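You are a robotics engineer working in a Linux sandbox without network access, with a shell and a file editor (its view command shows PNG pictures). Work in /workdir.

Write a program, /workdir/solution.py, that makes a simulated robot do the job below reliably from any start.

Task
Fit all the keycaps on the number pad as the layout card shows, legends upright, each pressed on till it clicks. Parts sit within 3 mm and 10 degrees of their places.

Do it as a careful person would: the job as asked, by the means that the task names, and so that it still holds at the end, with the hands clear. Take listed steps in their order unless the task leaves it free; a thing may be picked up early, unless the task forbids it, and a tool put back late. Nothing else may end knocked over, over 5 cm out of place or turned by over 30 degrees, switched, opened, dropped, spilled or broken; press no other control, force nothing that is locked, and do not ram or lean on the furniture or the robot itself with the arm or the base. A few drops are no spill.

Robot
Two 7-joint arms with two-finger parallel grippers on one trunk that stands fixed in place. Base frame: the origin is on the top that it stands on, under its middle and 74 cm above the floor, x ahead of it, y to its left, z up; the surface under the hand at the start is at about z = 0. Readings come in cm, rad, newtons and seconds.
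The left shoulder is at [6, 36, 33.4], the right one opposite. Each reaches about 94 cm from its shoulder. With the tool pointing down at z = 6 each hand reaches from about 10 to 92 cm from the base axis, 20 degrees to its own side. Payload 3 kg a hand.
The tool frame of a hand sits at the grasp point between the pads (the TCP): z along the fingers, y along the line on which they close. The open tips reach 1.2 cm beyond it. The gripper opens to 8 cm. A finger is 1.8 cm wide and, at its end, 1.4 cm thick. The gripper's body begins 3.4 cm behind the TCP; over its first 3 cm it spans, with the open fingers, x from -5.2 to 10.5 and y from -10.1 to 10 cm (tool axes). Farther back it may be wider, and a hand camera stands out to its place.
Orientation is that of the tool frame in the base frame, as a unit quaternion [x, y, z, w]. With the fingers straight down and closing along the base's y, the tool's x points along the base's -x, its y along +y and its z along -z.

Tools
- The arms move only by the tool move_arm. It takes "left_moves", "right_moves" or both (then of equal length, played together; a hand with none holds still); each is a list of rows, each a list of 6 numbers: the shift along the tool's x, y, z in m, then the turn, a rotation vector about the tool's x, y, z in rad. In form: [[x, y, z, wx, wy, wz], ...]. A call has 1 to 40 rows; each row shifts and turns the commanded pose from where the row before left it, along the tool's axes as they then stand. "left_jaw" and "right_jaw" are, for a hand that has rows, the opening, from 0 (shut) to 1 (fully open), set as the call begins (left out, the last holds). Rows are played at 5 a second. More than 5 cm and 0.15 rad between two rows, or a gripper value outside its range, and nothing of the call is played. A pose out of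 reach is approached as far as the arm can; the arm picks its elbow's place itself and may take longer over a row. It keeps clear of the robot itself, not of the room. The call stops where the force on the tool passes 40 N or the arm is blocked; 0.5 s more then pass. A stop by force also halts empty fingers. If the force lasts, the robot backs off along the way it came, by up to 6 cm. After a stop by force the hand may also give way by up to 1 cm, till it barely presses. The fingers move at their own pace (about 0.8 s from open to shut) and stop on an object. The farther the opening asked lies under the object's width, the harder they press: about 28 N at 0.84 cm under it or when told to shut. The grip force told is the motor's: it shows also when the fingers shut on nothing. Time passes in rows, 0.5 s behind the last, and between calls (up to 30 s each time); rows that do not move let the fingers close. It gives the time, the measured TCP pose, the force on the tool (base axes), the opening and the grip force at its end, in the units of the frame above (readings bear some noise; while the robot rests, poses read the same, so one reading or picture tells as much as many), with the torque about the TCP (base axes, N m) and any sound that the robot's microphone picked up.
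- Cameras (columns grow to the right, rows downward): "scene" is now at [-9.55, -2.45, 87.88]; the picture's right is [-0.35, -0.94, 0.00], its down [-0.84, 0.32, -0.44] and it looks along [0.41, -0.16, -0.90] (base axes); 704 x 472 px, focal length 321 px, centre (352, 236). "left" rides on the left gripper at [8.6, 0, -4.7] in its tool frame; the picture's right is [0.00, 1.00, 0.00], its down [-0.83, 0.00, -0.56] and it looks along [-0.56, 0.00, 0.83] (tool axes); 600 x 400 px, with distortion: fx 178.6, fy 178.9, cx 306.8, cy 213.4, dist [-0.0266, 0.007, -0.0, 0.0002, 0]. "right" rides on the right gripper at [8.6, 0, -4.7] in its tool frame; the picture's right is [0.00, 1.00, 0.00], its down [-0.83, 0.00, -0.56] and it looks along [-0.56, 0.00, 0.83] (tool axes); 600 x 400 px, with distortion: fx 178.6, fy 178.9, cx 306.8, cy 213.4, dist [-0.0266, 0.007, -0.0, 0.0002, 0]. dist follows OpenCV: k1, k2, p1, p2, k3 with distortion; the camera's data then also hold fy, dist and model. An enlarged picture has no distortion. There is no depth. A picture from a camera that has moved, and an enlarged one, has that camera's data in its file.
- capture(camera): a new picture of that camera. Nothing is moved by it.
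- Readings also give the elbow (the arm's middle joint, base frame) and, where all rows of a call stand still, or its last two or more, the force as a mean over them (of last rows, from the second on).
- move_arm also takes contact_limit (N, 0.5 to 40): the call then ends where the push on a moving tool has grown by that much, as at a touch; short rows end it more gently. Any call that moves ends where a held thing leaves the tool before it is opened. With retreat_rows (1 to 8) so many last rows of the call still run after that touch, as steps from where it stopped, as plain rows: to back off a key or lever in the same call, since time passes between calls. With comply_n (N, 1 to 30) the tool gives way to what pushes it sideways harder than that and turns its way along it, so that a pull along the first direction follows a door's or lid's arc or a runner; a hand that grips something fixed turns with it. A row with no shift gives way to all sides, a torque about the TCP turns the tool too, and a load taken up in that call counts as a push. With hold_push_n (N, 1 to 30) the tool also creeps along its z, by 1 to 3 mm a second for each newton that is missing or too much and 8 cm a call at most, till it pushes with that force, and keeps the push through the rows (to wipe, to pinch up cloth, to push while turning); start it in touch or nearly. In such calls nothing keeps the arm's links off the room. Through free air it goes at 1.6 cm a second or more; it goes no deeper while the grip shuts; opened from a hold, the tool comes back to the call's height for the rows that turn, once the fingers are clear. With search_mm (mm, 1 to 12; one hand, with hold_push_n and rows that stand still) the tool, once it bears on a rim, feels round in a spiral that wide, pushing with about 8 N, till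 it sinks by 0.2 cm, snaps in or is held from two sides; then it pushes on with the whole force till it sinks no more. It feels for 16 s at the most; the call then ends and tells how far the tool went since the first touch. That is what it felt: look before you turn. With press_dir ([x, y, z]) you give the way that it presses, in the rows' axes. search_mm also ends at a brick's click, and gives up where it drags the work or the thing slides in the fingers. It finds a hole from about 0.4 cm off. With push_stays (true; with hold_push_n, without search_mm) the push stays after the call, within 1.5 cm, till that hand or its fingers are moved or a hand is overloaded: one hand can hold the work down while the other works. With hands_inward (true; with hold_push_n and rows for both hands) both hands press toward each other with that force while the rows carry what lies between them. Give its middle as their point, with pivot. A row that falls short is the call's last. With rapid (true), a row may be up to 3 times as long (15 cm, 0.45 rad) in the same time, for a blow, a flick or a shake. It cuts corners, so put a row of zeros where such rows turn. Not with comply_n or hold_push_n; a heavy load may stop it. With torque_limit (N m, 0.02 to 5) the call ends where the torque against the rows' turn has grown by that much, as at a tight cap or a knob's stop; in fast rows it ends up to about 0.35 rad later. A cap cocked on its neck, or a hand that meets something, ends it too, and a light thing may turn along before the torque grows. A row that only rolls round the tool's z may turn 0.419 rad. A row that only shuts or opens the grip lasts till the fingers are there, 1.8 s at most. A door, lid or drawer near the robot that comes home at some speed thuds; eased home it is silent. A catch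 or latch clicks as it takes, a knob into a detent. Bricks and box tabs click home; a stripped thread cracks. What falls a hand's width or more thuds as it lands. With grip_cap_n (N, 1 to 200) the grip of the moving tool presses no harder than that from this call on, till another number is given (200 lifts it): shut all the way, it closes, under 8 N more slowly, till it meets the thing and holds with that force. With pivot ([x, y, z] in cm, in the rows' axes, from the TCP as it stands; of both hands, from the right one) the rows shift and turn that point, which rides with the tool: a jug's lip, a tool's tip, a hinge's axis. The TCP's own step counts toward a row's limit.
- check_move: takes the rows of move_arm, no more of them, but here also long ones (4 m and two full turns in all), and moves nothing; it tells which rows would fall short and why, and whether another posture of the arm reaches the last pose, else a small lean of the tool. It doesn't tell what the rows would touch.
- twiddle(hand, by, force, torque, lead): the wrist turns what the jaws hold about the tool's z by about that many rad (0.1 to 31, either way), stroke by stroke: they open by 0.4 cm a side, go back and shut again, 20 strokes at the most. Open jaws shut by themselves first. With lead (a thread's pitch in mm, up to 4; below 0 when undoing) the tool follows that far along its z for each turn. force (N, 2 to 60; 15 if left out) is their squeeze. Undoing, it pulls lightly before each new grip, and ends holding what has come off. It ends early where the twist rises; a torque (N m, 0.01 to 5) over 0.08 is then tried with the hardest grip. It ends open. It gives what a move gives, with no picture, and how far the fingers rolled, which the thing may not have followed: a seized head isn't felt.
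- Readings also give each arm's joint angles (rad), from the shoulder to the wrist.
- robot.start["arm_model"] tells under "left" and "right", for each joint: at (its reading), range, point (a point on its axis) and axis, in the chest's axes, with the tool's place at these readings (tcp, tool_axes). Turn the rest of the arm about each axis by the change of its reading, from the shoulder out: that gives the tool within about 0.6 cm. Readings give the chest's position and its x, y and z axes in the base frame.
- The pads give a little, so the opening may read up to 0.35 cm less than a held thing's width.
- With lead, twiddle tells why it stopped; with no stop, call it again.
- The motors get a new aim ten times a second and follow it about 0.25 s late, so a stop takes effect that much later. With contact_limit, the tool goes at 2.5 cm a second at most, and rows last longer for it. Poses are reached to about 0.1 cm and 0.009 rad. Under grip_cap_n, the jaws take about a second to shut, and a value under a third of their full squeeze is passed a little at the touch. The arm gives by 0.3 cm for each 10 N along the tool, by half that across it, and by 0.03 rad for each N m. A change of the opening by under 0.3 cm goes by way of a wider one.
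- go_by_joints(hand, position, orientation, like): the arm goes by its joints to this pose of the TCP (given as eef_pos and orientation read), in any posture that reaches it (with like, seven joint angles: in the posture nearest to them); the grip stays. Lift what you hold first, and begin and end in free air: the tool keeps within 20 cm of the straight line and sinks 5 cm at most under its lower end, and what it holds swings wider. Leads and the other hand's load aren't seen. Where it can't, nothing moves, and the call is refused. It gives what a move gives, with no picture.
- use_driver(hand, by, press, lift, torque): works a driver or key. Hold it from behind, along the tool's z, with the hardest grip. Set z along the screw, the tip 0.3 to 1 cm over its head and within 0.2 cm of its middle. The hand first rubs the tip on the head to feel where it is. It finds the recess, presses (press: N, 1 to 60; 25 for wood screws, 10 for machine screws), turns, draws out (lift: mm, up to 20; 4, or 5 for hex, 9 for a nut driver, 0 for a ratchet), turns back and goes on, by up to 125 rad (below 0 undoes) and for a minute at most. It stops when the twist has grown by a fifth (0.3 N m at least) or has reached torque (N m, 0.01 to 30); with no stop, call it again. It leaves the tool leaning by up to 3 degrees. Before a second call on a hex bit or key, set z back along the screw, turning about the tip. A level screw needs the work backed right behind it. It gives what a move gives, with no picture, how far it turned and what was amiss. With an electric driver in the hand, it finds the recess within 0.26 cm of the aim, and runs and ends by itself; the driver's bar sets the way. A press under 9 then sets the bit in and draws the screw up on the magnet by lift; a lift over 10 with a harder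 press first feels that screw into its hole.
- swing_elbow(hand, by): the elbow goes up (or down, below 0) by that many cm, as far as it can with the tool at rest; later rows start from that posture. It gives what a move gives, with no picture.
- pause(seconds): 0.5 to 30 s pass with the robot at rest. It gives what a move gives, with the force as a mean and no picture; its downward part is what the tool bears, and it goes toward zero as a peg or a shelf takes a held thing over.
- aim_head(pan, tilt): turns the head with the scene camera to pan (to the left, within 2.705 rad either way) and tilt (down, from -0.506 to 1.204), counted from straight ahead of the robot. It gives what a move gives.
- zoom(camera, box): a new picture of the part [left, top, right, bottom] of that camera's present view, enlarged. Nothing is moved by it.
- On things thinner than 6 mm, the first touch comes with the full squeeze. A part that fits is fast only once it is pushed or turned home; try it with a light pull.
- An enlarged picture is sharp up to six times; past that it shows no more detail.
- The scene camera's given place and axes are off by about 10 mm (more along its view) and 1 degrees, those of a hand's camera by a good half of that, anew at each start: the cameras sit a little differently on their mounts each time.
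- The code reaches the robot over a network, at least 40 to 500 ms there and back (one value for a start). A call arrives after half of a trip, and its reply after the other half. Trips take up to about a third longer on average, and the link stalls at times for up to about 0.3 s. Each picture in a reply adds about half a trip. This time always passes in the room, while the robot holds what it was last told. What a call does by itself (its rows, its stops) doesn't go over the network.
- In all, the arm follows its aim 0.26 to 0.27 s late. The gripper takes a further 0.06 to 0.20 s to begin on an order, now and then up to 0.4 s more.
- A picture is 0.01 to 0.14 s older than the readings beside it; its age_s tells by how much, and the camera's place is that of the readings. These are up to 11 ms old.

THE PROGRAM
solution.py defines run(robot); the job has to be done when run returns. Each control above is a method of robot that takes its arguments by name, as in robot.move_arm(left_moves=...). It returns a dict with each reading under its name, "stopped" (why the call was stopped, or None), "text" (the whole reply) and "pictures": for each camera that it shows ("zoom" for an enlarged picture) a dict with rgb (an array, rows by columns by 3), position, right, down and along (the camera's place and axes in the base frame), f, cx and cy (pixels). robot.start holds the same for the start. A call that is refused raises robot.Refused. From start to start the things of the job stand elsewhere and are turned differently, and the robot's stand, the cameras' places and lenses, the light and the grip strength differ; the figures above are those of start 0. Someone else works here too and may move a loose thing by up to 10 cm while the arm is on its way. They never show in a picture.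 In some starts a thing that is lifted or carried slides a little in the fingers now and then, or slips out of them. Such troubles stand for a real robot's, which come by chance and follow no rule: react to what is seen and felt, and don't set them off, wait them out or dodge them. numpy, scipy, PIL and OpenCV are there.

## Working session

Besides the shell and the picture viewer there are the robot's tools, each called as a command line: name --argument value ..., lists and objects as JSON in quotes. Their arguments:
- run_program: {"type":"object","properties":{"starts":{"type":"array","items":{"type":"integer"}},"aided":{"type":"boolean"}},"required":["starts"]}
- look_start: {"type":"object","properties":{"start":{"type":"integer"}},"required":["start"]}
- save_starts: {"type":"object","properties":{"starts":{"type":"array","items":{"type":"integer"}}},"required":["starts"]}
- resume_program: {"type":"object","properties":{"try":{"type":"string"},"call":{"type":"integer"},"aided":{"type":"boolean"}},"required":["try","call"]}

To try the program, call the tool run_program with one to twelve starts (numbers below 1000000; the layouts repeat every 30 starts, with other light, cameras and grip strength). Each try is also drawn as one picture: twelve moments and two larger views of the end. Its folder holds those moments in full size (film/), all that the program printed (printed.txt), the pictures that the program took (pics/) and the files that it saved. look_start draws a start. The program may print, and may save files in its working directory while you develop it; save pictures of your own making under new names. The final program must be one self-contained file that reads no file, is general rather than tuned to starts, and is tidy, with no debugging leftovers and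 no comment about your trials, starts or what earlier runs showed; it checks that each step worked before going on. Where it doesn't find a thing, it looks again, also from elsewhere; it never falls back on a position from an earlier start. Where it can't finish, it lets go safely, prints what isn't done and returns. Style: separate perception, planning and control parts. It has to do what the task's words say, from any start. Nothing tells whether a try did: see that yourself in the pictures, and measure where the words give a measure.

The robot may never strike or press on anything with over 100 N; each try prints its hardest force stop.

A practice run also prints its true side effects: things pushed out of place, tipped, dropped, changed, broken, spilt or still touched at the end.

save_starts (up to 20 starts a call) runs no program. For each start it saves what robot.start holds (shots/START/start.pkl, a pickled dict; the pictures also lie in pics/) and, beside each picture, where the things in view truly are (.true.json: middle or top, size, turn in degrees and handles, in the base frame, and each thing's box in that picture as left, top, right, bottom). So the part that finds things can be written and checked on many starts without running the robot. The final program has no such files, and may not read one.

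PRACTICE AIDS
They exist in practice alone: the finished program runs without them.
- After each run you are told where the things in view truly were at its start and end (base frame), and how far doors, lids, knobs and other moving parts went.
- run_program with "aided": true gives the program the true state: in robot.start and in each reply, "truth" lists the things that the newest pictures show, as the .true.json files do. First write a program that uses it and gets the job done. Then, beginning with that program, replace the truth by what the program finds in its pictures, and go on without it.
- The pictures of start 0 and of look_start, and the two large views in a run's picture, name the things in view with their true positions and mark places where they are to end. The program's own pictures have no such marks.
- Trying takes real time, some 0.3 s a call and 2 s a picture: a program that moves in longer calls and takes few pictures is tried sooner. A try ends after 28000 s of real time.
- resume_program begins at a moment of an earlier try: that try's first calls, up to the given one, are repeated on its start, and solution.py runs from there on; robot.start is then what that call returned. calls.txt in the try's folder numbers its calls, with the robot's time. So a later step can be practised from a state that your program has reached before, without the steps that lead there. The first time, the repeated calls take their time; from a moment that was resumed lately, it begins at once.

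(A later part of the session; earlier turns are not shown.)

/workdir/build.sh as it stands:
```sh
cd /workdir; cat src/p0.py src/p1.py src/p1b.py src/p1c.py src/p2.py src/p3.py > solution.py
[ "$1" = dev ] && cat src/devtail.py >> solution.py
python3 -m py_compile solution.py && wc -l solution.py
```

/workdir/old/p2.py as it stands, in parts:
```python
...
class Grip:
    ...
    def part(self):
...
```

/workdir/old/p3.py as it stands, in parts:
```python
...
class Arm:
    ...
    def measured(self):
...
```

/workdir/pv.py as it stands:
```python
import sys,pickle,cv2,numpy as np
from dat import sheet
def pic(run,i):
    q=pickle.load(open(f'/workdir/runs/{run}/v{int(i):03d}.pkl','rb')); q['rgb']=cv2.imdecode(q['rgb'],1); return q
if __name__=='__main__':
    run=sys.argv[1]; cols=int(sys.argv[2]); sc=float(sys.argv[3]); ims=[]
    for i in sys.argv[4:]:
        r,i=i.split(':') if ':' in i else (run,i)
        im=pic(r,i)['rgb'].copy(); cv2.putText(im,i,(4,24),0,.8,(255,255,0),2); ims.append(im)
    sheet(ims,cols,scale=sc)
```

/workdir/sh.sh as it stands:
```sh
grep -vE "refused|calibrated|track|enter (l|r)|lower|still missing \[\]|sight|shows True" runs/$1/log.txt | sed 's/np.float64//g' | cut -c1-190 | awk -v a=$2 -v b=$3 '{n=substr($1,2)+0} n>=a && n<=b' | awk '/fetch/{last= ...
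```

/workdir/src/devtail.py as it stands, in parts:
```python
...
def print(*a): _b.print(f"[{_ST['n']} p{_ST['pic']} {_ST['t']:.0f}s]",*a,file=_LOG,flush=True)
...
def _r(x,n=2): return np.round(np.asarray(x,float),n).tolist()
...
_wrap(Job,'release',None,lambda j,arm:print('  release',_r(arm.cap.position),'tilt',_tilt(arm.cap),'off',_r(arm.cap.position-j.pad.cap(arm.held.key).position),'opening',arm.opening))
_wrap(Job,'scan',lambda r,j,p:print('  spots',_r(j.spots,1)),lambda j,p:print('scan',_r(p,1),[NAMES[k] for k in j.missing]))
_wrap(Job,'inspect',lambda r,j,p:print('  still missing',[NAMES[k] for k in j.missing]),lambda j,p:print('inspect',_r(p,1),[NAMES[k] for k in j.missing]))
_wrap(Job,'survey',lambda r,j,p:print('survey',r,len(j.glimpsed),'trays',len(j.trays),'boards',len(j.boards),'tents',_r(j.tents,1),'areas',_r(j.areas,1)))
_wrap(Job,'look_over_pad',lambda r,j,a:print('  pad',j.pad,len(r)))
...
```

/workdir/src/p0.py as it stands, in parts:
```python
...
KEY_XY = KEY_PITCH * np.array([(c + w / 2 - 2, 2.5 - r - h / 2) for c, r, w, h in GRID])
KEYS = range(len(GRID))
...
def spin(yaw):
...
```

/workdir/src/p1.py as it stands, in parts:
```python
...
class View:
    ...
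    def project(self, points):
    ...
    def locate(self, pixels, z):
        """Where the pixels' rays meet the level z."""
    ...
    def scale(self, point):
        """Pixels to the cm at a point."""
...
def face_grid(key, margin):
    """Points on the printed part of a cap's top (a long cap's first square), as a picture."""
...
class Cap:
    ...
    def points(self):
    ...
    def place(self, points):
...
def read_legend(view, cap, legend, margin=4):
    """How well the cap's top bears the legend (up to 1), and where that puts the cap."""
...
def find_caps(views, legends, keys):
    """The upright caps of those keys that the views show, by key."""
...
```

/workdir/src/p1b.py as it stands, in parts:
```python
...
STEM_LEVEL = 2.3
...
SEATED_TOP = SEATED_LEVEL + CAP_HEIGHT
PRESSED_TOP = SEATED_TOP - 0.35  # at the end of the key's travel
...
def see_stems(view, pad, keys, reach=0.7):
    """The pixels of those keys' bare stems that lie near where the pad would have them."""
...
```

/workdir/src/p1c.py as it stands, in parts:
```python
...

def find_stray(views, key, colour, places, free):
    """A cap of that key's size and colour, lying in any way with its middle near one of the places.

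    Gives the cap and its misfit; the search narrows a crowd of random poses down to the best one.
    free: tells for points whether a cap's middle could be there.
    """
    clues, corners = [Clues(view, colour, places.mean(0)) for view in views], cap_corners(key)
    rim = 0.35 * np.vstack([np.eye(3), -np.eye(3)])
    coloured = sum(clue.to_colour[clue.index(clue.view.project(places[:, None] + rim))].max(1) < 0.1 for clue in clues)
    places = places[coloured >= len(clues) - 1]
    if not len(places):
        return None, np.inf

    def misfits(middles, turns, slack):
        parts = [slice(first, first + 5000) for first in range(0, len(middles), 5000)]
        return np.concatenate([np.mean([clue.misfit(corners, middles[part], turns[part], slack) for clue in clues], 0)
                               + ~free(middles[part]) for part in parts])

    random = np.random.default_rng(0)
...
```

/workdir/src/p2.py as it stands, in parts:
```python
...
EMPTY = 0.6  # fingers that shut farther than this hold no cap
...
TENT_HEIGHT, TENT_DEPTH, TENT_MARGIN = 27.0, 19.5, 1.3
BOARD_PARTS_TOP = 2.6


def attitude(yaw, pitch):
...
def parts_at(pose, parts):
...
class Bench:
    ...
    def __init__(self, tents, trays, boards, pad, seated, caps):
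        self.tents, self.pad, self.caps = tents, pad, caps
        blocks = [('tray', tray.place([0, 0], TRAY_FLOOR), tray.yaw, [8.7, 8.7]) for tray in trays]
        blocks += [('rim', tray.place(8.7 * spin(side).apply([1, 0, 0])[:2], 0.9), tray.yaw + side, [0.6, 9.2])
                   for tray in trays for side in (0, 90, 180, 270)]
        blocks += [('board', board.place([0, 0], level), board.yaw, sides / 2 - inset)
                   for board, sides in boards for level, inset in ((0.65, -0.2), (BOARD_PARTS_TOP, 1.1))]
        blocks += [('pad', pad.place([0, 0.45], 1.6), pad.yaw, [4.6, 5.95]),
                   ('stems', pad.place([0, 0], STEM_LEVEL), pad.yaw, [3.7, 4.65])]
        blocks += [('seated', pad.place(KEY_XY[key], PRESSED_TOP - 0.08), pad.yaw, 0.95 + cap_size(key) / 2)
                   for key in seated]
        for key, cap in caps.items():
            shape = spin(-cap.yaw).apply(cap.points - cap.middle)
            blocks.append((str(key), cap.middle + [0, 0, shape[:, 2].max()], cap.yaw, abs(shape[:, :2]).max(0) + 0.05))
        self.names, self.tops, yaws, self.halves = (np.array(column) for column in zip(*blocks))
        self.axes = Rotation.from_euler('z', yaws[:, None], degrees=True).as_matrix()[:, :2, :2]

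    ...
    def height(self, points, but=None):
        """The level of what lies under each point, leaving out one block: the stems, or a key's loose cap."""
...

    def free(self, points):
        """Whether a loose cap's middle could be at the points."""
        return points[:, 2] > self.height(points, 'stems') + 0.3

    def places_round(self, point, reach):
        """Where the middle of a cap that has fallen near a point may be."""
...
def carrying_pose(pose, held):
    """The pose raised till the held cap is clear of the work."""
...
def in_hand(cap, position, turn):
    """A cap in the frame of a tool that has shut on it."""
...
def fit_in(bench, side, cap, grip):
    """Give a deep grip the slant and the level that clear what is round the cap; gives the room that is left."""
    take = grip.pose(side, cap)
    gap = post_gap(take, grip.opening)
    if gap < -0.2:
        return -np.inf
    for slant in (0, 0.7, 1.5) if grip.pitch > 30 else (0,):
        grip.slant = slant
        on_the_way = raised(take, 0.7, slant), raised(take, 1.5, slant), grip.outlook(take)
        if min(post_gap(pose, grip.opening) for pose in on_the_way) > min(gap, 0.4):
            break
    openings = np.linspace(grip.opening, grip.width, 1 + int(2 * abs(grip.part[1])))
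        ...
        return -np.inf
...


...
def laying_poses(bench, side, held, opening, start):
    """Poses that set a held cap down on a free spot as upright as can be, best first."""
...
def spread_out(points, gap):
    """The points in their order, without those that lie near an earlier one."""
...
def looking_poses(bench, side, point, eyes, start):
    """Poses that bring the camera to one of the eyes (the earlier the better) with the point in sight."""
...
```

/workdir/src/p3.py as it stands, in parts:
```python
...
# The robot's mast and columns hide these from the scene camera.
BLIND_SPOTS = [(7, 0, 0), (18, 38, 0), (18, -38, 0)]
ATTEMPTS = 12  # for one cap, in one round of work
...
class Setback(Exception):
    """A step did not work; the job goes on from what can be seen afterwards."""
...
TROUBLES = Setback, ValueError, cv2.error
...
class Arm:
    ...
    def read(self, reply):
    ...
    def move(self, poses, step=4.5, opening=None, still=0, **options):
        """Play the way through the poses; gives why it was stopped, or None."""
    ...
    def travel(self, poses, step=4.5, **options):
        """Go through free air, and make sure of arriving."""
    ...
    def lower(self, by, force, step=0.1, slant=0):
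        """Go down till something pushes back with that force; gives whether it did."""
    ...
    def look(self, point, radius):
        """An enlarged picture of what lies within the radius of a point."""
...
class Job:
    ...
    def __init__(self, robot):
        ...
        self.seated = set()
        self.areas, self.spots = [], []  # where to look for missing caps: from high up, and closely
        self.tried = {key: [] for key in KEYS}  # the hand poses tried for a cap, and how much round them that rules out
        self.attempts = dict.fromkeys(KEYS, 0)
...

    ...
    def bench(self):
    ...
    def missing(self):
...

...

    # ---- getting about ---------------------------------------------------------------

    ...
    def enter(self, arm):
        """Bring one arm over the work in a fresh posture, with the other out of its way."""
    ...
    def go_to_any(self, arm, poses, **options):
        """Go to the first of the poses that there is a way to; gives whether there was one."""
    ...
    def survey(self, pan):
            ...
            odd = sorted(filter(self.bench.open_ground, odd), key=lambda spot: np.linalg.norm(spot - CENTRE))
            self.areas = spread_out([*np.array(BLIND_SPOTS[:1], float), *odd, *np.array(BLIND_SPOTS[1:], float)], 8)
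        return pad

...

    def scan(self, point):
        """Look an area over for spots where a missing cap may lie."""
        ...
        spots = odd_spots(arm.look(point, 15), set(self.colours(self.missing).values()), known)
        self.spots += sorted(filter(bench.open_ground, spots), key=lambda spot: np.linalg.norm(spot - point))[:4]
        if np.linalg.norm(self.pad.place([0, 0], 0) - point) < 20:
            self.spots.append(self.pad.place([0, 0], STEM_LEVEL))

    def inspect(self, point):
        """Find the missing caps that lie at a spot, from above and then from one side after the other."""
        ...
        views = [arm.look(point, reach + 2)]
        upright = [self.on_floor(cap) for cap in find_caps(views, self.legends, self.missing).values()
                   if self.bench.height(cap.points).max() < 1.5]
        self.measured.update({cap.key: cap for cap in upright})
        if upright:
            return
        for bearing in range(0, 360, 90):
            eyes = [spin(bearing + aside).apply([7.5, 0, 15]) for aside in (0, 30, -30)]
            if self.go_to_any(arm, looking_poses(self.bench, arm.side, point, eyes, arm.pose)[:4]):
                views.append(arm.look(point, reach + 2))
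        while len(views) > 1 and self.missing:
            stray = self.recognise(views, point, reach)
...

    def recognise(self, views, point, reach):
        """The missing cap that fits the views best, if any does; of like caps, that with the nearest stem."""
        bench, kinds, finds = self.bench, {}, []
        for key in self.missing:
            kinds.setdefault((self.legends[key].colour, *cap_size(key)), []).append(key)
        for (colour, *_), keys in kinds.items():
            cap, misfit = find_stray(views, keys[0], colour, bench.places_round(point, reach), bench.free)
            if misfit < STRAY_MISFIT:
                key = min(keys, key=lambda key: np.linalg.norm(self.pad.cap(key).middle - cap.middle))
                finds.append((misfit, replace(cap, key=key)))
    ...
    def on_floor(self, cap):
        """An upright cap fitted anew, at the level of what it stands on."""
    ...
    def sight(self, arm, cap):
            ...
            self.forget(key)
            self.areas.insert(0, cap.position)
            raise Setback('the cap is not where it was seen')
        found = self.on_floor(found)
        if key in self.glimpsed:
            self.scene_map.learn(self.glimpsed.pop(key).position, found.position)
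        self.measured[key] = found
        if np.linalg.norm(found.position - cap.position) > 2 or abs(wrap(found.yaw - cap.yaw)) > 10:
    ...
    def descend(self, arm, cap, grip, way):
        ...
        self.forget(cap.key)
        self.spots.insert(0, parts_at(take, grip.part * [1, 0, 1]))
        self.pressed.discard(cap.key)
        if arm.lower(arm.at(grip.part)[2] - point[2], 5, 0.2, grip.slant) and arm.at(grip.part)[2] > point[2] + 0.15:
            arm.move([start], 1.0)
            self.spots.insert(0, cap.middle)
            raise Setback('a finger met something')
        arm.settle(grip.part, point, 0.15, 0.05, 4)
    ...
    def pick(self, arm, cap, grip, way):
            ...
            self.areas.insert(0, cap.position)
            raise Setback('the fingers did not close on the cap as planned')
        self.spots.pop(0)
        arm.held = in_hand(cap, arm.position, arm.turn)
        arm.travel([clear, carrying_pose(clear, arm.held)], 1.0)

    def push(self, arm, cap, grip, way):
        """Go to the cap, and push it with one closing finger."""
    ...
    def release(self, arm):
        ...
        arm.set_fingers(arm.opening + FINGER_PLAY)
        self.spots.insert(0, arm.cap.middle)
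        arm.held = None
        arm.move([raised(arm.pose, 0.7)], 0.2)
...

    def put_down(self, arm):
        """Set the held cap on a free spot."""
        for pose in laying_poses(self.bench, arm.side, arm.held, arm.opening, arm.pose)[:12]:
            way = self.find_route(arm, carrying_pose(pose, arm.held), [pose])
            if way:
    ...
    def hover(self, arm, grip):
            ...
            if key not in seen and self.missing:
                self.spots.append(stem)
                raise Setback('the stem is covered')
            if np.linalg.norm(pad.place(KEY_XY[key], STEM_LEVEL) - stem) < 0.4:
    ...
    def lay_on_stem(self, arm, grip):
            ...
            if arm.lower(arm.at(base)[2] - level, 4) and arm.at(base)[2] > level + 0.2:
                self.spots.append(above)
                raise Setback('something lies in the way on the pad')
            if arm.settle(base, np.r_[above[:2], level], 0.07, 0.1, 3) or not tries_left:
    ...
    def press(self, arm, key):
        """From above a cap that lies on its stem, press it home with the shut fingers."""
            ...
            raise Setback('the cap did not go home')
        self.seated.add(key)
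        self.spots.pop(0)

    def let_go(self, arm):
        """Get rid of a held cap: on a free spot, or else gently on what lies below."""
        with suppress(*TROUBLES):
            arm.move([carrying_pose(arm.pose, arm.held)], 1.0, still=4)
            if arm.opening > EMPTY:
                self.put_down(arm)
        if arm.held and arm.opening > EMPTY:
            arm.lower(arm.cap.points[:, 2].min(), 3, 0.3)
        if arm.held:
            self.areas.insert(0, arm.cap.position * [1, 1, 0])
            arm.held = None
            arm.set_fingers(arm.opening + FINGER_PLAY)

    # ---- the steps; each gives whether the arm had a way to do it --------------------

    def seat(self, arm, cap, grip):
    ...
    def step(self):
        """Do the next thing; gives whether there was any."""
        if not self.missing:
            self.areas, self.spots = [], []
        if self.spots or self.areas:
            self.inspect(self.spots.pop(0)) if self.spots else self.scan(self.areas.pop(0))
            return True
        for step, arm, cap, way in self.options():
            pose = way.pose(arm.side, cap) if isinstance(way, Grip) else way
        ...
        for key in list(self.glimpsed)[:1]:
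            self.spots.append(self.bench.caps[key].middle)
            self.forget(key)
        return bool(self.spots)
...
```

```bash
cd /workdir && sh sh.sh 039_start3011 380 860 | grep -v "release\|held \[" | cut -c1-150 | head -50; grep -B3 -A3 "fell short" runs/039_start3002/log.txt | cut -c1-170; python3 rp.py 039_start3004 678-690 | cut -c1-300; for n in 677 680 681 682 686; do grep -A22 -e "--- $n " runs/039_start3004/replies.txt | grep -E "right_(joint|elbow|ori)" | tr '\n' ' '; echo; done
```

```text
[409 p65 621s] seat left star [42.1, -4.4, 0.8] -5 tilt 0 (0, 15, 1.4, 0.17, [-0.7, 0.0], 0, '')
[442 p68 680s] seat right three [21.4, 41.3, 0.8] 156 tilt 0 (180, 15, 1.4, 0.17, [-0.7, 0.0], 0, '')
[442 p68 680s] inspect [21.0, 35.7, 0.8] ['six']
[453 p69 712s] fetch left six [21.1, 35.6, 0.6] 12 tilt 0 (0, 47, 1.8, -0.02, [-0.63, 1.33], 0, '') (1)
[471 p70 754s] inspect [16.0, 2.9, 0.6] ['six']
[486 p75 765s]   stray six 5 1536 inf None
[486 p75 765s]   still missing ['six']
[486 p75 765s] inspect [21.4, 41.3, 0.8] ['six', 'three']
[489 p76 770s]   still missing ['six']
[497 p76 793s] seat right three [21.5, 41.2, 0.6] 155 tilt 0 (180, 15, 1.4, 0.17, [-0.7, 0.0], 0, '')
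[497 p76 793s] fetch right three [21.5, 41.2, 0.6] 155 tilt 0 (0, -14, 1.8, -0.1, [0.71, 0.0], 0, '') (1)
[516 p77 832s] inspect [16.1, 2.8, 0.6] ['six', 'three']
[519 p78 834s]   still missing ['six']
[519 p78 834s] seat right three [16.1, 2.8, 0.6] 150 tilt 0 (270, 15, 1.4, 0.17, [-0.7, 0.0], 0, '')
[545 p81 874s] inspect [41.2, 3.7, 0.8] ['six', 'plus']
[548 p82 876s]   still missing ['six']
[548 p82 876s] fetch right plus [41.4, 3.8, 0.6] -58 tilt 0 (75, -14, 2.64, -0.1, [0.71, 0.0], 0, '') (1)
[567 p83 915s] inspect [16.0, 3.2, 0.7] ['six', 'plus']
[570 p84 917s]   still missing ['six']
[570 p84 917s] seat right plus [15.8, 3.1, 0.6] -65 tilt 0 (270, 15, 1.4, 0.17, [-0.7, 0.0], 0, '')
[597 p87 959s] inspect [47.2, 31.2, 0.8] ['six', 'nine']
[600 p88 961s]   still missing ['six']
[608 p88 988s] fetch left nine [47.2, 31.1, 0.6] 14 tilt 0 (270, -14, 1.8, -0.1, [0.71, 0.0], 0, '') (1)
[627 p89 1028s] inspect [15.0, -4.1, 0.6] ['six', 'nine']
[630 p90 1032s]   still missing ['six']
[630 p90 1032s] seat left nine [15.0, -4.3, 0.6] 0 tilt 0 (270, 15, 1.4, 0.17, [-0.7, 0.0], 0, '')
[672 p106 1082s] survey Pad(x=28.599999999999994, y=10.800000000000736, yaw=-90) 1 trays 2 boards 2 tents [[[51.0, -12.9], [46.5, 28.2]], [[55.0, 43.6
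[679 p107 1102s]   pad Pad(x=27.36046131293268, y=8.476941459472075, yaw=-89.98393425593443) 17
[679 p107 1102s] inspect [21.3, 34.7, 0.8] ['six']
[682 p108 1105s] fetch left six [21.4, 34.6, 0.6] 2 tilt 0 (0, 47, 1.8, -0.02, [-0.63, 1.33], 0, '') (1)
[699 p109 1143s] inspect [16.0, 2.9, 0.5] ['six']
[714 p114 1153s]   stray six 5 1536 inf None
[714 p114 1153s]   still missing ['six']
[733 p127 1167s] survey Pad(x=28.599999999999994, y=10.800000000000736, yaw=-90) 1 trays 2 boards 2 tents [[[51.0, -12.6], [46.5, 28.2]], [[55.4, 43.4
[740 p128 1186s]   pad Pad(x=27.35352524113353, y=8.480676186703628, yaw=-90.04625783456282) 17
[740 p128 1186s] inspect [21.3, 33.5, 0.8] ['six']
[743 p129 1189s] fetch left six [21.4, 33.4, 0.6] 4 tilt 0 (0, 47, 1.8, -0.02, [-0.63, 1.33], 0, '') (1)
[761 p130 1230s] inspect [16.1, 3.0, 0.5] ['six']
[776 p135 1240s]   stray six 5 1536 inf None
[776 p135 1240s]   still missing ['six']
[795 p148 1255s] survey Pad(x=28.599999999999994, y=10.800000000000736, yaw=-90) 1 trays 2 boards 2 tents [[[51.0, -12.6], [46.5, 28.2]], [[55.8, 43.4
[802 p149 1274s]   pad Pad(x=27.343741386404936, y=8.485591294031686, yaw=-90.02592066542394) 17
[802 p149 1274s] inspect [21.4, 32.3, 0.8] ['six']
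[805 p150 1277s] fetch left six [21.5, 32.2, 0.6] 6 tilt 0 (285, 40, 2.15, -0.1, [-0.75, 0.0], 0, '') (1)
[821 p151 1312s] inspect [16.1, 3.1, 0.5] ['six']
[824 p152 1315s] seat left six [16.0, 3.2, 0.6] 20 tilt 0 (270, 15, 1.4, 0.17, [-0.7, 0.0], 0, '')
[853 p156 1355s]   pad Pad(x=27.355695924250902, y=8.557124743735269, yaw=-90.01105339402082) 17
[854 p156 1358s] All the caps are fitted.
[854 p156 1358s] real 1719
[191 p41 281s]     lower 5 True pinch 3.13 F [-0.4, -0.2, 2.0] click
[193 p41 284s] seat right five [25.0, 28.1, 0.8] 31 tilt 0 (180, 15, 1.4, 0.17, [-0.7, 0.0], 0, '')
[196 p42 289s]   sight [24.66, 28.08, 0.4] 31.8 ('err', [-0.04, 0.08, -0.03], -0.2, 'tilt', 0)
[199 p42 293s] !! setback: the right arm fell short
[200 p42 295s]   enter right
[202 p42 301s] seat right dot [37.3, 4.2, 0.8] 116 tilt 0 (270, 15, 1.4, 0.17, [-0.7, 0.0], 0, '')
[205 p43 305s]   sight [37.5, 4.19, 0.0] 116.9 ('err', [0.0, -0.01, -0.03], -0.1, 'tilt', 0)
678 right: 3, grip_cap_n: 8, right_jaw: 0.0 | pos: [40.86 -13.85 1.88] force: [-0.5 -0.9 0.0] opening: 3.44 gripper_force: 4.7
679 right: 7 | pos: [40.78 -13.91 6.67] force: [-0.1 0.0 -0.4] opening: 3.44 gripper_force: 5.3
680 check_move {'right_moves': 3} every row is in reach
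681 right: 11 | pos: [16.2 -0.15 6.65] force: [0.2 -0.2 -0.4] opening: 3.44 gripper_force: 4.7
682 right: 5 | pos: [16.18 -0.05 6.33] force: [0.6 -0.3 -0.7] opening: 3.44 gripper_force: 5.3
683 right: 5 | pos: [16.09 -0.13 6.91] force: [0.1 -0.9 0.3] opening: 3.44 gripper_force: 5.2
684 check_move {'right_moves': 2} every row is in reach
685 right: 2 | pos: [16.31 0.05 6.9] force: [0.4 -0.5 0.0] opening: 3.44 gripper_force: 5.0
686 right: 5 | pos: [16.31 0.11 6.79] force: [-0.3 -0.3 -0.3] opening: 3.44 gripper_force: 5.5
687 right: 17, contact_limit: 3 | pos: [16.41 0.17 5.64] force: [0.8 0.2 -0.5] opening: 3.44 gripper_force: 5.1
688 right: 3, grip_cap_n: 8, right_jaw: 0.53 | pos: [16.42 0.17 5.64] force: [0.1 -0.4 -0.1] opening: 4.24 gripper_force: 0.1
689 right: 4 | pos: [16.39 0.2 7.98] force: [0.7 -0.5 0.1] opening: 4.24 gripper_force: 0.0
690 right: 9 | pos: [16.51 0.24 38.08] force: [0.1 -1.1 -0.8] opening: 4.24 gripper_force: 0.2
right_orientation: [-0.142, 0.982, 0.017, 0.12] right_joint angles: [0.763, 0.442, -0.117, 2.731, 0.161, -0.257, 0.216] right_elbow: [21.85, -22.18, 58.31] 
right_orientation: [-0.258, 0.959, 0.03, 0.116] right_joint angles: [2.258, 0.283, -0.707, 2.848, 0.555, -0.052, 0.501] right_elbow: [0.5, -21.48, 62.04] 
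right_orientation: [-0.258, 0.959, 0.03, 0.116] right_joint angles: [2.258, 0.283, -0.707, 2.848, 0.555, -0.052, 0.501] right_elbow: [0.5, -21.48, 62.04] 
right_orientation: [-0.258, 0.959, 0.031, 0.116] right_joint angles: [2.204, 0.29, -0.653, 2.843, 0.557, -0.065, 0.497] right_elbow: [0.9, -20.7, 61.81] 
right_orientation: [-0.258, 0.959, 0.031, 0.116] right_joint angles: [2.264, 0.284, -0.716, 2.841, 0.56, -0.044, 0.492] right_elbow: [0.66, -21.02, 61.9] 
```

```bash
cd /workdir && python3 rp.py 039_start3002 195-199 | cut -c1-300; python3 rp.py 039_start3011 453-470 | cut -c1-220; sed -n '/^\[453/,/^\[471/p' runs/039_start3011/log.txt | cut -c1-160; python3 pv.py 039_start3011 3 0.6 69 70 108 109 129 150
```

```text
195 right: 18, right_jaw: 0.275 | pos: [24.64 27.65 6.6] force: [-0.3 1.1 -0.2] opening: 2.23 gripper_force: 0.0
196 zoom camera: right, box: [230, 197, 369, 290] | 
197 right: 5 | pos: [24.84 27.86 5.42] force: [-0.1 0.5 -0.5] opening: 2.23 gripper_force: 0.1 right hand out of reach approached as far as the arm can: row 2 (row 2: the arm would meet the robot's body; short by 0.4 cm and 0.0 rad)
198 right: 3 | pos: [24.84 27.85 5.44] force: [-0.2 -0.1 -0.6] opening: 2.23 gripper_force: 0.1 right hand out of reach approached as far as the arm can: row 1 (row 1: the arm would meet the robot's body; short by 0.9 cm and 0.017 rad)
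199 right: 3 | pos: [24.85 27.85 5.44] force: [0.6 0.2 0.0] opening: 2.23 gripper_force: 0.0 right hand out of reach approached as far as the arm can: row 1 (row 1: the arm would meet the robot's body; short by 1.0 cm and 0.017 rad)
453 go_by_joints hand: left, position: [33.9724485721799, 0.7502890667 | pos: [33.88 0.68 39.99] force: [-0.1 0.3 0.0] opening: 0.02 gripper_force: 10.9
454 check_move {'left_moves': 6} every row is in reach
455 left: 12, left_jaw: 0.6562479058084003 | pos: [22.04 34.3 5.91] force: [-0.4 -0.4 -0.5] opening: 5.29 gripper_force: 0.0
456 zoom camera: left, box: [260, 230, 402, 325] | 
457 left: 4 | pos: [21.97 34.3 3.1] force: [0.1 -0.3 -0.3] opening: 5.29 gripper_force: 0.0
458 left: 1 | pos: [22.09 34.4 3.26] force: [-0.1 0.6 0.3] opening: 5.29 gripper_force: 0.1
459 left: 7, contact_limit: 5 | pos: [22.12 34.44 2.08] force: [-0.2 -0.2 -0.1] opening: 5.29 gripper_force: 0.2
460 left: 1 | pos: [21.99 34.41 1.99] force: [0.7 0.6 -0.9] opening: 5.29 gripper_force: 0.2
461 left: 3, grip_cap_n: 8, left_jaw: 0.0 | pos: [22.07 34.49 2.05] force: [-1.6 0.2 2.6] opening: 2.0 gripper_force: 7.1
462 left: 7 | pos: [22.13 34.55 6.83] force: [0.3 -0.1 -0.8] opening: 0.0 gripper_force: 9.7
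463 check_move {'left_moves': 3} every row is in reach
464 left: 12 | pos: [16.47 2.22 7.1] force: [0.2 0.6 0.6] opening: 0.0 gripper_force: 10.0
465 left: 5 | pos: [16.4 2.25 3.05] force: [-0.6 0.0 0.3] opening: 0.0 gripper_force: 10.7
466 left: 11, contact_limit: 3 | pos: [16.37 2.28 2.13] force: [0.8 0.8 0.6] opening: 0.0 gripper_force: 10.0
467 left: 3, grip_cap_n: 8, left_jaw: 0.1 | pos: [16.37 2.28 2.13] force: [-1.0 0.7 -0.1] opening: 0.79 gripper_force: 0.1
468 left: 4 | pos: [16.3 2.23 2.81] force: [0.5 0.4 -0.2] opening: 0.79 gripper_force: 0.0
469 left: 4 | pos: [16.3 2.33 6.15] force: [-0.6 -0.4 0.6] opening: 0.79 gripper_force: 0.0
470 left: 9 | pos: [16.33 2.63 38.01] force: [0.3 -0.5 0.5] opening: 0.79 gripper_force: 0.1
[453 p69 712s] fetch left six [21.1, 35.6, 0.6] 12 tilt 0 (0, 47, 1.8, -0.02, [-0.63, 1.33], 0, '')
[456 p70 722s]   sight [21.13, 35.62, 0.0] 12.3 ('err', [0.03, 0.02, -0.03], 0.3, 'tilt', 0)
[459 p70 727s]     lower 5 False pinch 0.75 F [-0.2, -0.2, -0.1] 
[462 p70 736s]   held [-1.05, -0.0, 1.89] opening 0.0
[466 p70 745s]     lower 3 False pinch 0.8 F [0.8, 0.8, 0.6] 
[466 p70 745s]   release [16.03, 2.85, 0.07] tilt 0 off [-11.34, -4.7, -2.17] opening 0.0
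[469 p70 750s]   enter left
[471 p70 754s] inspect [16.0, 2.9, 0.6] ['six']
```

View /workdir/pics/m.png

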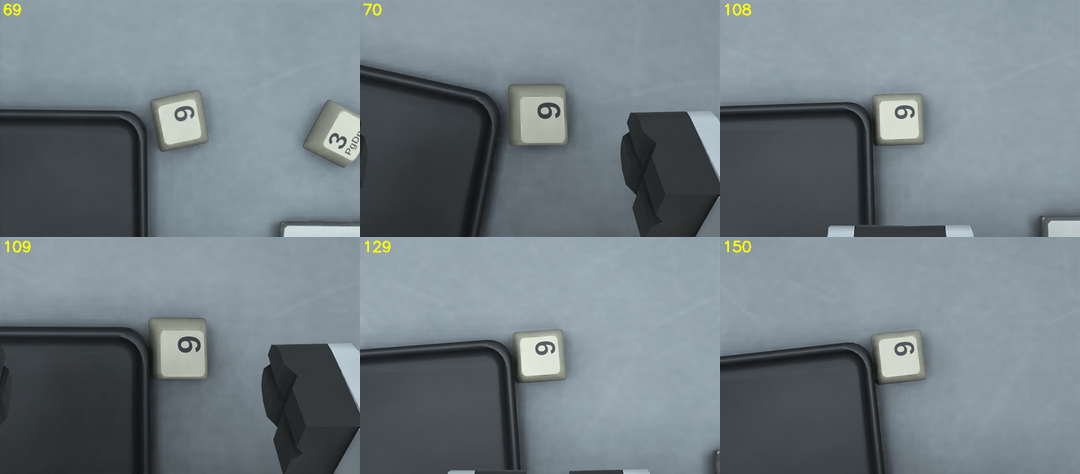

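```bash
cd /workdir && python3 - <<'E'
def sub(f,a,b,n=1):
    s=open(f).read(); assert s.count(a)==n,(f,a,s.count(a)); open(f,'w').write(s.replace(a,b))
# cap path
sub('src/p2.py','''    if gap < -0.2:
        return -np.inf
''','''    if gap < -0.2 or grip.part[1] and not bench.slides(cap, attitude(*take[3:]).apply([0, -grip.part[1], 0])):
        return -np.inf
''')
sub('src/p2.py','''    def free(self, points):
        """Whether a loose cap's middle could be at the points."""
        return points[:, 2] > self.height(points, 'stems') + 0.3
''','''    def slides(self, cap, shift):
        """Whether a cap can be pushed that far without running into something."""
        front = cap.points[(cap.points - cap.middle) @ shift > 0]
        return self.height(np.vstack([front + shift / 2, front + shift]), cap.key).max() < cap.points[:, 2].min() + 0.3

    def free(self, points):
        """Whether a loose cap's middle could be at the points."""
        ground = self.height(points, 'stems')
        return points[:, 2] > np.where(ground == FINGER_FLOOR, SEATED_TOP, ground) + 0.3
''')
sub('src/p2.py',"pad.place(KEY_XY[key], PRESSED_TOP - 0.08), pad.yaw, 0.95","pad.place(KEY_XY[key], FINGER_FLOOR), pad.yaw, 0.95")
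sub('src/p2.py',"BOARD_PARTS_TOP = 2.6\n","BOARD_PARTS_TOP = 2.6\nFINGER_FLOOR = PRESSED_TOP - 0.08  # seated caps give way to a finger down to here\n")
# falsification
sub('src/p1c.py','''def find_stray(views''','''def uncovered(view, pad, seated, legends):
    """The legends and bare stems that a view shows on the pad, each with the room round it that must be empty."""
    marks = [(view.locate(pixel, STEM_LEVEL), 0.5) for pixel in see_stems(view, pad, set(KEYS) - seated).values()]
    for key in seated:
        cap = pad.cap(key)
        score, position = read_legend(view, cap, legends[key], margin=10)
        if score > 0.82:
            marks.append((replace(cap, position=position).place(face_grid(key, 0).mean((0, 1))), 0.9))
    return marks


def hides(view, marks, points):
    """For each point, whether a cap there would hide one of the marks from the view."""
    hidden, pixels = np.zeros(len(points), bool), view.project(points)
    for mark, room in marks:
        near = np.linalg.norm(pixels - view.project(mark), axis=1) < room * view.scale(mark)
        hidden |= near & (points[:, 2] > mark[2])
    return hidden


def find_stray(views''')
sub('src/p1c.py',"    places = places[coloured >= len(clues) - 1]\n","    places = places[(coloured >= len(clues) - 1) & free(places + [0, 0, 0.1])]\n")
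sub('src/p3.py','''        bench, kinds, finds = self.bench, {}, []
        for key in self.missing:''','''        bench, kinds, finds = self.bench, {}, []
        marks = [(view, uncovered(view, self.pad, self.seated, self.legends)) for view in views]

        def free(points):
            return bench.free(points) & ~np.any([hides(view, seen, points) for view, seen in marks], 0)

        for key in self.missing:''')
sub('src/p3.py',"bench.places_round(point, reach), bench.free)","bench.places_round(point, reach), free)")
# inspect
sub('src/p3.py','''        upright = [self.on_floor(cap) for cap in find_caps(views, self.legends, self.missing).values()
                   if self.bench.height(cap.points).max() < 1.5]
        self.measured.update({cap.key: cap for cap in upright})
        if upright:
            return
        for bearing in range(0, 360, 90):
            eyes = [spin(bearing + aside).apply([7.5, 0, 15]) for aside in (0, 30, -30)]
            if self.go_to_any(arm, looking_poses(self.bench, arm.side, point, eyes, arm.pose)[:4]):
                views.append(arm.look(point, reach + 2))
''','''        if self.spot_upright(views[0]):
            return
        for bearing in range(0, 360, 90):
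            eyes = [spin(bearing + aside).apply([7.5, 0, 15]) for aside in (0, 30, -30)]
            if self.go_to_any(arm, looking_poses(self.bench, arm.side, point, eyes, arm.pose)[:4]):
                views.append(arm.look(point, reach + 2))
                if self.spot_upright(views[-1]):
                    return
''')
sub('src/p3.py','''    def recognise(self''','''    def spot_upright(self, view):
        """Note the missing caps that stand upright beside the pad in a view; gives whether there were any."""
        upright = [self.on_floor(cap) for cap in find_caps([view], self.legends, self.missing).values()
                   if self.bench.height(cap.points).max() < 1.5]
        self.measured.update({cap.key: cap for cap in upright})
        return bool(upright)

    def recognise(self''')
# leads
sub('src/p3.py',"""        self.areas, self.spots = [], []  # where to look for missing caps: from high up, and closely
""","""        self.areas, self.spots = [], []  # where to look, from high up and closely: (key or None for any, point)
""")
sub('src/p3.py','''    # ---- getting about''','''    def note(self, key, point):
        """Remember where to look first, should that cap go missing."""
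        self.spots.insert(0, (key, point))
        self.areas.insert(0, (key, point * [1, 1, 0]))

    # ---- getting about''')
sub('src/p3.py',"""            self.areas = spread_out([*np.array(BLIND_SPOTS[:1], float), *odd, *np.array(BLIND_SPOTS[1:], float)], 8)
""","""            self.areas = [(None, point) for point in spread_out([BLIND_SPOTS[0], *odd, *BLIND_SPOTS[1:]], 8)]
""")
sub('src/p3.py',"BLIND_SPOTS = [(7, 0, 0), (18, 38, 0), (18, -38, 0)]","BLIND_SPOTS = np.array([(7.0, 0, 0), (18, 38, 0), (18, -38, 0)])")
sub('src/p3.py',"""        self.spots += sorted(filter(bench.open_ground, spots), key=lambda spot: np.linalg.norm(spot - point))[:4]
        if np.linalg.norm(self.pad.place([0, 0], 0) - point) < 20:
            self.spots.append(self.pad.place([0, 0], STEM_LEVEL))
""","""        spots = sorted(filter(bench.open_ground, spots), key=lambda spot: np.linalg.norm(spot - point))[:4]
        if np.linalg.norm(self.pad.place([0, 0], 0) - point) < 20:
            spots.append(self.pad.place([0, 0], STEM_LEVEL))
        self.spots += [(key, spot) for spot in spots]
""")
sub('src/p3.py',"def scan(self, point):","def scan(self, key, point):")
sub('src/p3.py',"""            self.areas.insert(0, cap.position)
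            raise Setback('the cap is not where""","""            self.areas.insert(0, (key, cap.position))
            raise Setback('the cap is not where""")
sub('src/p3.py',"        self.spots.insert(0, parts_at(take, grip.part * [1, 0, 1]))\n","        self.note(cap.key, parts_at(take, grip.part * [1, 0.5, 1]))\n")
sub('src/p3.py',"""            self.spots.insert(0, cap.middle)
            raise Setback('a finger""","""            raise Setback('a finger""")
sub('src/p3.py',"""            self.areas.insert(0, cap.position)
            raise Setback('the fingers did not close on the cap as planned')
        self.spots.pop(0)
        arm.held = in_hand(cap, arm.position, arm.turn)
        arm.travel([clear, carrying_pose(clear, arm.held)], 1.0)
""","""            raise Setback('the fingers did not close on the cap as planned')
        arm.held = in_hand(cap, arm.position, arm.turn)
        arm.travel([clear, carrying_pose(clear, arm.held)], 1.0)
        if arm.opening < EMPTY:
            raise Setback('the cap did not come along')
""")
sub('src/p3.py',"        self.spots.insert(0, arm.cap.middle)\n","        self.note(arm.held.key, arm.cap.middle)\n")
sub('src/p3.py',"                self.spots.append(stem)\n","                self.spots.append((None, stem))\n")
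sub('src/p3.py',"                self.spots.append(above)\n","                self.spots.append((None, above))\n")
sub('src/p3.py',"""        self.seated.add(key)
        self.spots.pop(0)
""","""        self.seated.add(key)
""")
sub('src/p3.py','''    def put_down(self, arm):
        """Set the held cap on a free spot."""
        for pose in laying_poses(self.bench, arm.side, arm.held, arm.opening, arm.pose)[:12]:
''','''    def put_down(self, arm, skip=0):
        """Set the held cap on a free spot, passing over so many of the best."""
        for pose in laying_poses(self.bench, arm.side, arm.held, arm.opening, arm.pose)[skip:skip + 12]:
''')
sub('src/p3.py','''        with suppress(*TROUBLES):
            arm.move([carrying_pose(arm.pose, arm.held)], 1.0, still=4)
            if arm.opening > EMPTY:
                self.put_down(arm)
        if arm.held and arm.opening > EMPTY:
            arm.lower(arm.cap.points[:, 2].min(), 3, 0.3)
        if arm.held:
            self.areas.insert(0, arm.cap.position * [1, 1, 0])
''','''        with suppress(*TROUBLES):
            arm.move([carrying_pose(arm.pose, arm.held)], 1.0, still=4)
        for skip in (0, 6, 18):
            with suppress(*TROUBLES):
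                if arm.held and arm.opening > EMPTY:
                    if skip:
                        self.enter(arm)
                    self.put_down(arm, skip)
        if arm.held and arm.opening > EMPTY:
            arm.lower(arm.cap.points[:, 2].min(), 3, 0.3)
        if arm.held:
            self.areas.insert(0, (arm.held.key, arm.cap.position * [1, 1, 0]))
''')
sub('src/p3.py',"""        self.spots.insert(0, cap.middle)
        self.press(""","""        self.note(cap.key, cap.middle)
        self.press(""")
sub('src/p3.py',"""        if not self.missing:
            self.areas, self.spots = [], []
        if self.spots or self.areas:
            self.inspect(self.spots.pop(0)) if self.spots else self.scan(self.areas.pop(0))
            return True
""","""        wanted = self.missing and self.missing | {None}
        self.areas, self.spots = ([lead for lead in leads if lead[0] in wanted] for leads in (self.areas, self.spots))
        if self.spots:
            self.inspect(self.spots.pop(0)[1])
            return True
        if self.areas:
            self.scan(*self.areas.pop(0))
            return True
""")
sub('src/p3.py',"            self.spots.append(self.bench.caps[key].middle)\n","            self.note(key, self.bench.caps[key].middle)\n")
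sub('src/p3.py',"""        self.spots.append(self.pad.place([0, 0], STEM_LEVEL))

    def work""","""        self.spots.append((None, self.pad.place([0, 0], STEM_LEVEL)))

    def work""")
sub('src/devtail.py',"lambda r,j,p:print('  spots',_r(j.spots,1)),lambda j,p:print('scan'","lambda r,j,k,p:print('  spots',_r([s[1] for s in j.spots],1)),lambda j,k,p:print('scan'")
sub('src/devtail.py',"_r(j.areas,1)","_r([a[1] for a in j.areas],1)")
E
grep -n "spots\|areas" src/p3.py; awk 'length>120{print FILENAME": "FNR": "length}' src/p*.py; cat rf.py; ls runs/*/rec*.pkl | wc -l;  ls runs/*/rec*.pkl | cut -d/ -f2 | uniq -c | tr '\n' ' '; cat v2[0-9].py | grep -l rec v*.py; grep -l "rec" v*.py
```

```text
209:        self.areas, self.spots = [], []  # where to look, from high up and closely: (key or None for any, point)
237:        self.spots.insert(0, (key, point))
238:        self.areas.insert(0, (key, point * [1, 1, 0]))
310:        self.areas, self.spots = [], []
314:                   for spot in odd_spots(tile, set(self.colours(self.missing).values()), known)]
316:            self.areas = [(None, point) for point in spread_out([BLIND_SPOTS[0], *odd, *BLIND_SPOTS[1:]], 8)]
365:        """Look an area over for spots where a missing cap may lie."""
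368:        spots = odd_spots(arm.look(point, 15), set(self.colours(self.missing).values()), known)
369:        spots = sorted(filter(bench.open_ground, spots), key=lambda spot: np.linalg.norm(spot - point))[:4]
371:            spots.append(self.pad.place([0, 0], STEM_LEVEL))
372:        self.spots += [(key, spot) for spot in spots]
427:            self.areas.insert(0, (key, cap.position))
521:                self.spots.append((None, stem))
535:                self.spots.append((None, above))
577:            self.areas.insert(0, (arm.held.key, arm.cap.position * [1, 1, 0]))
647:        self.areas, self.spots = ([lead for lead in leads if lead[0] in wanted] for leads in (self.areas, self.spots))
648:        if self.spots:
649:            self.inspect(self.spots.pop(0)[1])
651:        if self.areas:
652:            self.scan(*self.areas.pop(0))
667:        return bool(self.spots)
683:        self.spots.append((None, self.pad.place([0, 0], STEM_LEVEL)))
import sys,re
d='runs/'+sys.argv[1]; name=sys.argv[2]
T={int(x.split()[0]):x for x in open(d+'/replies.txt').read().split('--- ')[1:]}
L=open(d+'/log.txt').read().splitlines()
for i,l in enumerate(L):
    if '] fetch' in l and name in l:
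        a=int(l[1:].split()[0]); b=int(L[i+1][1:].split()[0])
        m=re.search(r'fetch (\w).*?\] (-?\d+) tilt \d+ \((\d+), (-?\d+), [\d.]+, (-?[\d.]+), \[(.*?)\]',l)
        h=(int(m[2])+int(m[3])+180)%360-180
        out=[re.sub(r"the arm would meet|right hand|left hand|these rows would fall short|and 0.0 rad|short by|the robot's",'',' '.join(T[n].splitlines()[1:]))[:110] for n in range(a+1,b+1) if 'check_move' in T[n].splitlines()[0]]
        if out: print(a,m[1],'h',h,'p',m[4],'lev',m[5],m[6],'|',len(out),out[-1])
196
      9 026_start0      15 026_start1      17 026_start17      48 026_start5      42 026_start9       8 030_start0       4 030_start14       4 030_start17       1 030_start24      24 030_start9       1 037_start14       1 038_start20       1 039_start3002       2 039_start3004       3 039_start3011      16 039_start3012 v13.py
v8.py
v13.py
v8.py
```

```bash
cd /workdir; ls; cat build.sh; wc -l src/*.py; ls runs | tail -30
```

```text
__pycache__
an1.py
an2.py
build.sh
cal.pkl
dat.py
dev.py
geo1.py
geo2.py
guardD.npy
hl.sh
lay.py
lib0.py
lib1.py
mont.py
ob.pkl
old
pics
pl.py
plot.py
pv.py
rf.py
rp.py
runs
sh.sh
shots
sight.pkl
sm.py
solution.py
src
start0
v1.py
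v10.py
v11.py
v12.py
v13.py
v14.py
v15.py
v16.py
v17.py
v18.py
v19.py
v2.py
v20.py
v21.py
v22.py
v23.py
v24.py
v25.py
v26.py
v27.py
v28.py
v29.py
v3.py
v30.py
v31.py
v32.py
v33.py
v34.py
v35.py
v36.py
v37.py
v38.py
v4.py
v5.py
v6.py
v7.py
v8.py
v9.py
x1.npy
cd /workdir; cat src/p0.py src/p1.py src/p1b.py src/p1c.py src/p2.py src/p3.py > solution.py
[ "$1" = dev ] && cat src/devtail.py >> solution.py
python3 -m py_compile solution.py && wc -l solution.py
    80 src/devtail.py
    36 src/p0.py
   336 src/p1.py
   195 src/p1b.py
   121 src/p1c.py
   476 src/p2.py
   746 src/p3.py
    34 src/x1.py
    20 src/x2.py
    29 src/x3.py
    56 src/x4.py
    10 src/x5.py
    23 src/x6.py
    22 src/x7.py
  2184 total
035_start27
035_start5
035_start9
036_start14
036_start9
037_start14
037_start17
037_start21
037_start24
037_start27
037_start9
038_start13
038_start14
038_start17
038_start20
038_start3
038_start9
039_start3001
039_start3002
039_start3003
039_start3004
039_start3005
039_start3006
039_start3007
039_start3008
039_start3009
039_start3010
039_start3011
039_start3012
040_start3012
```

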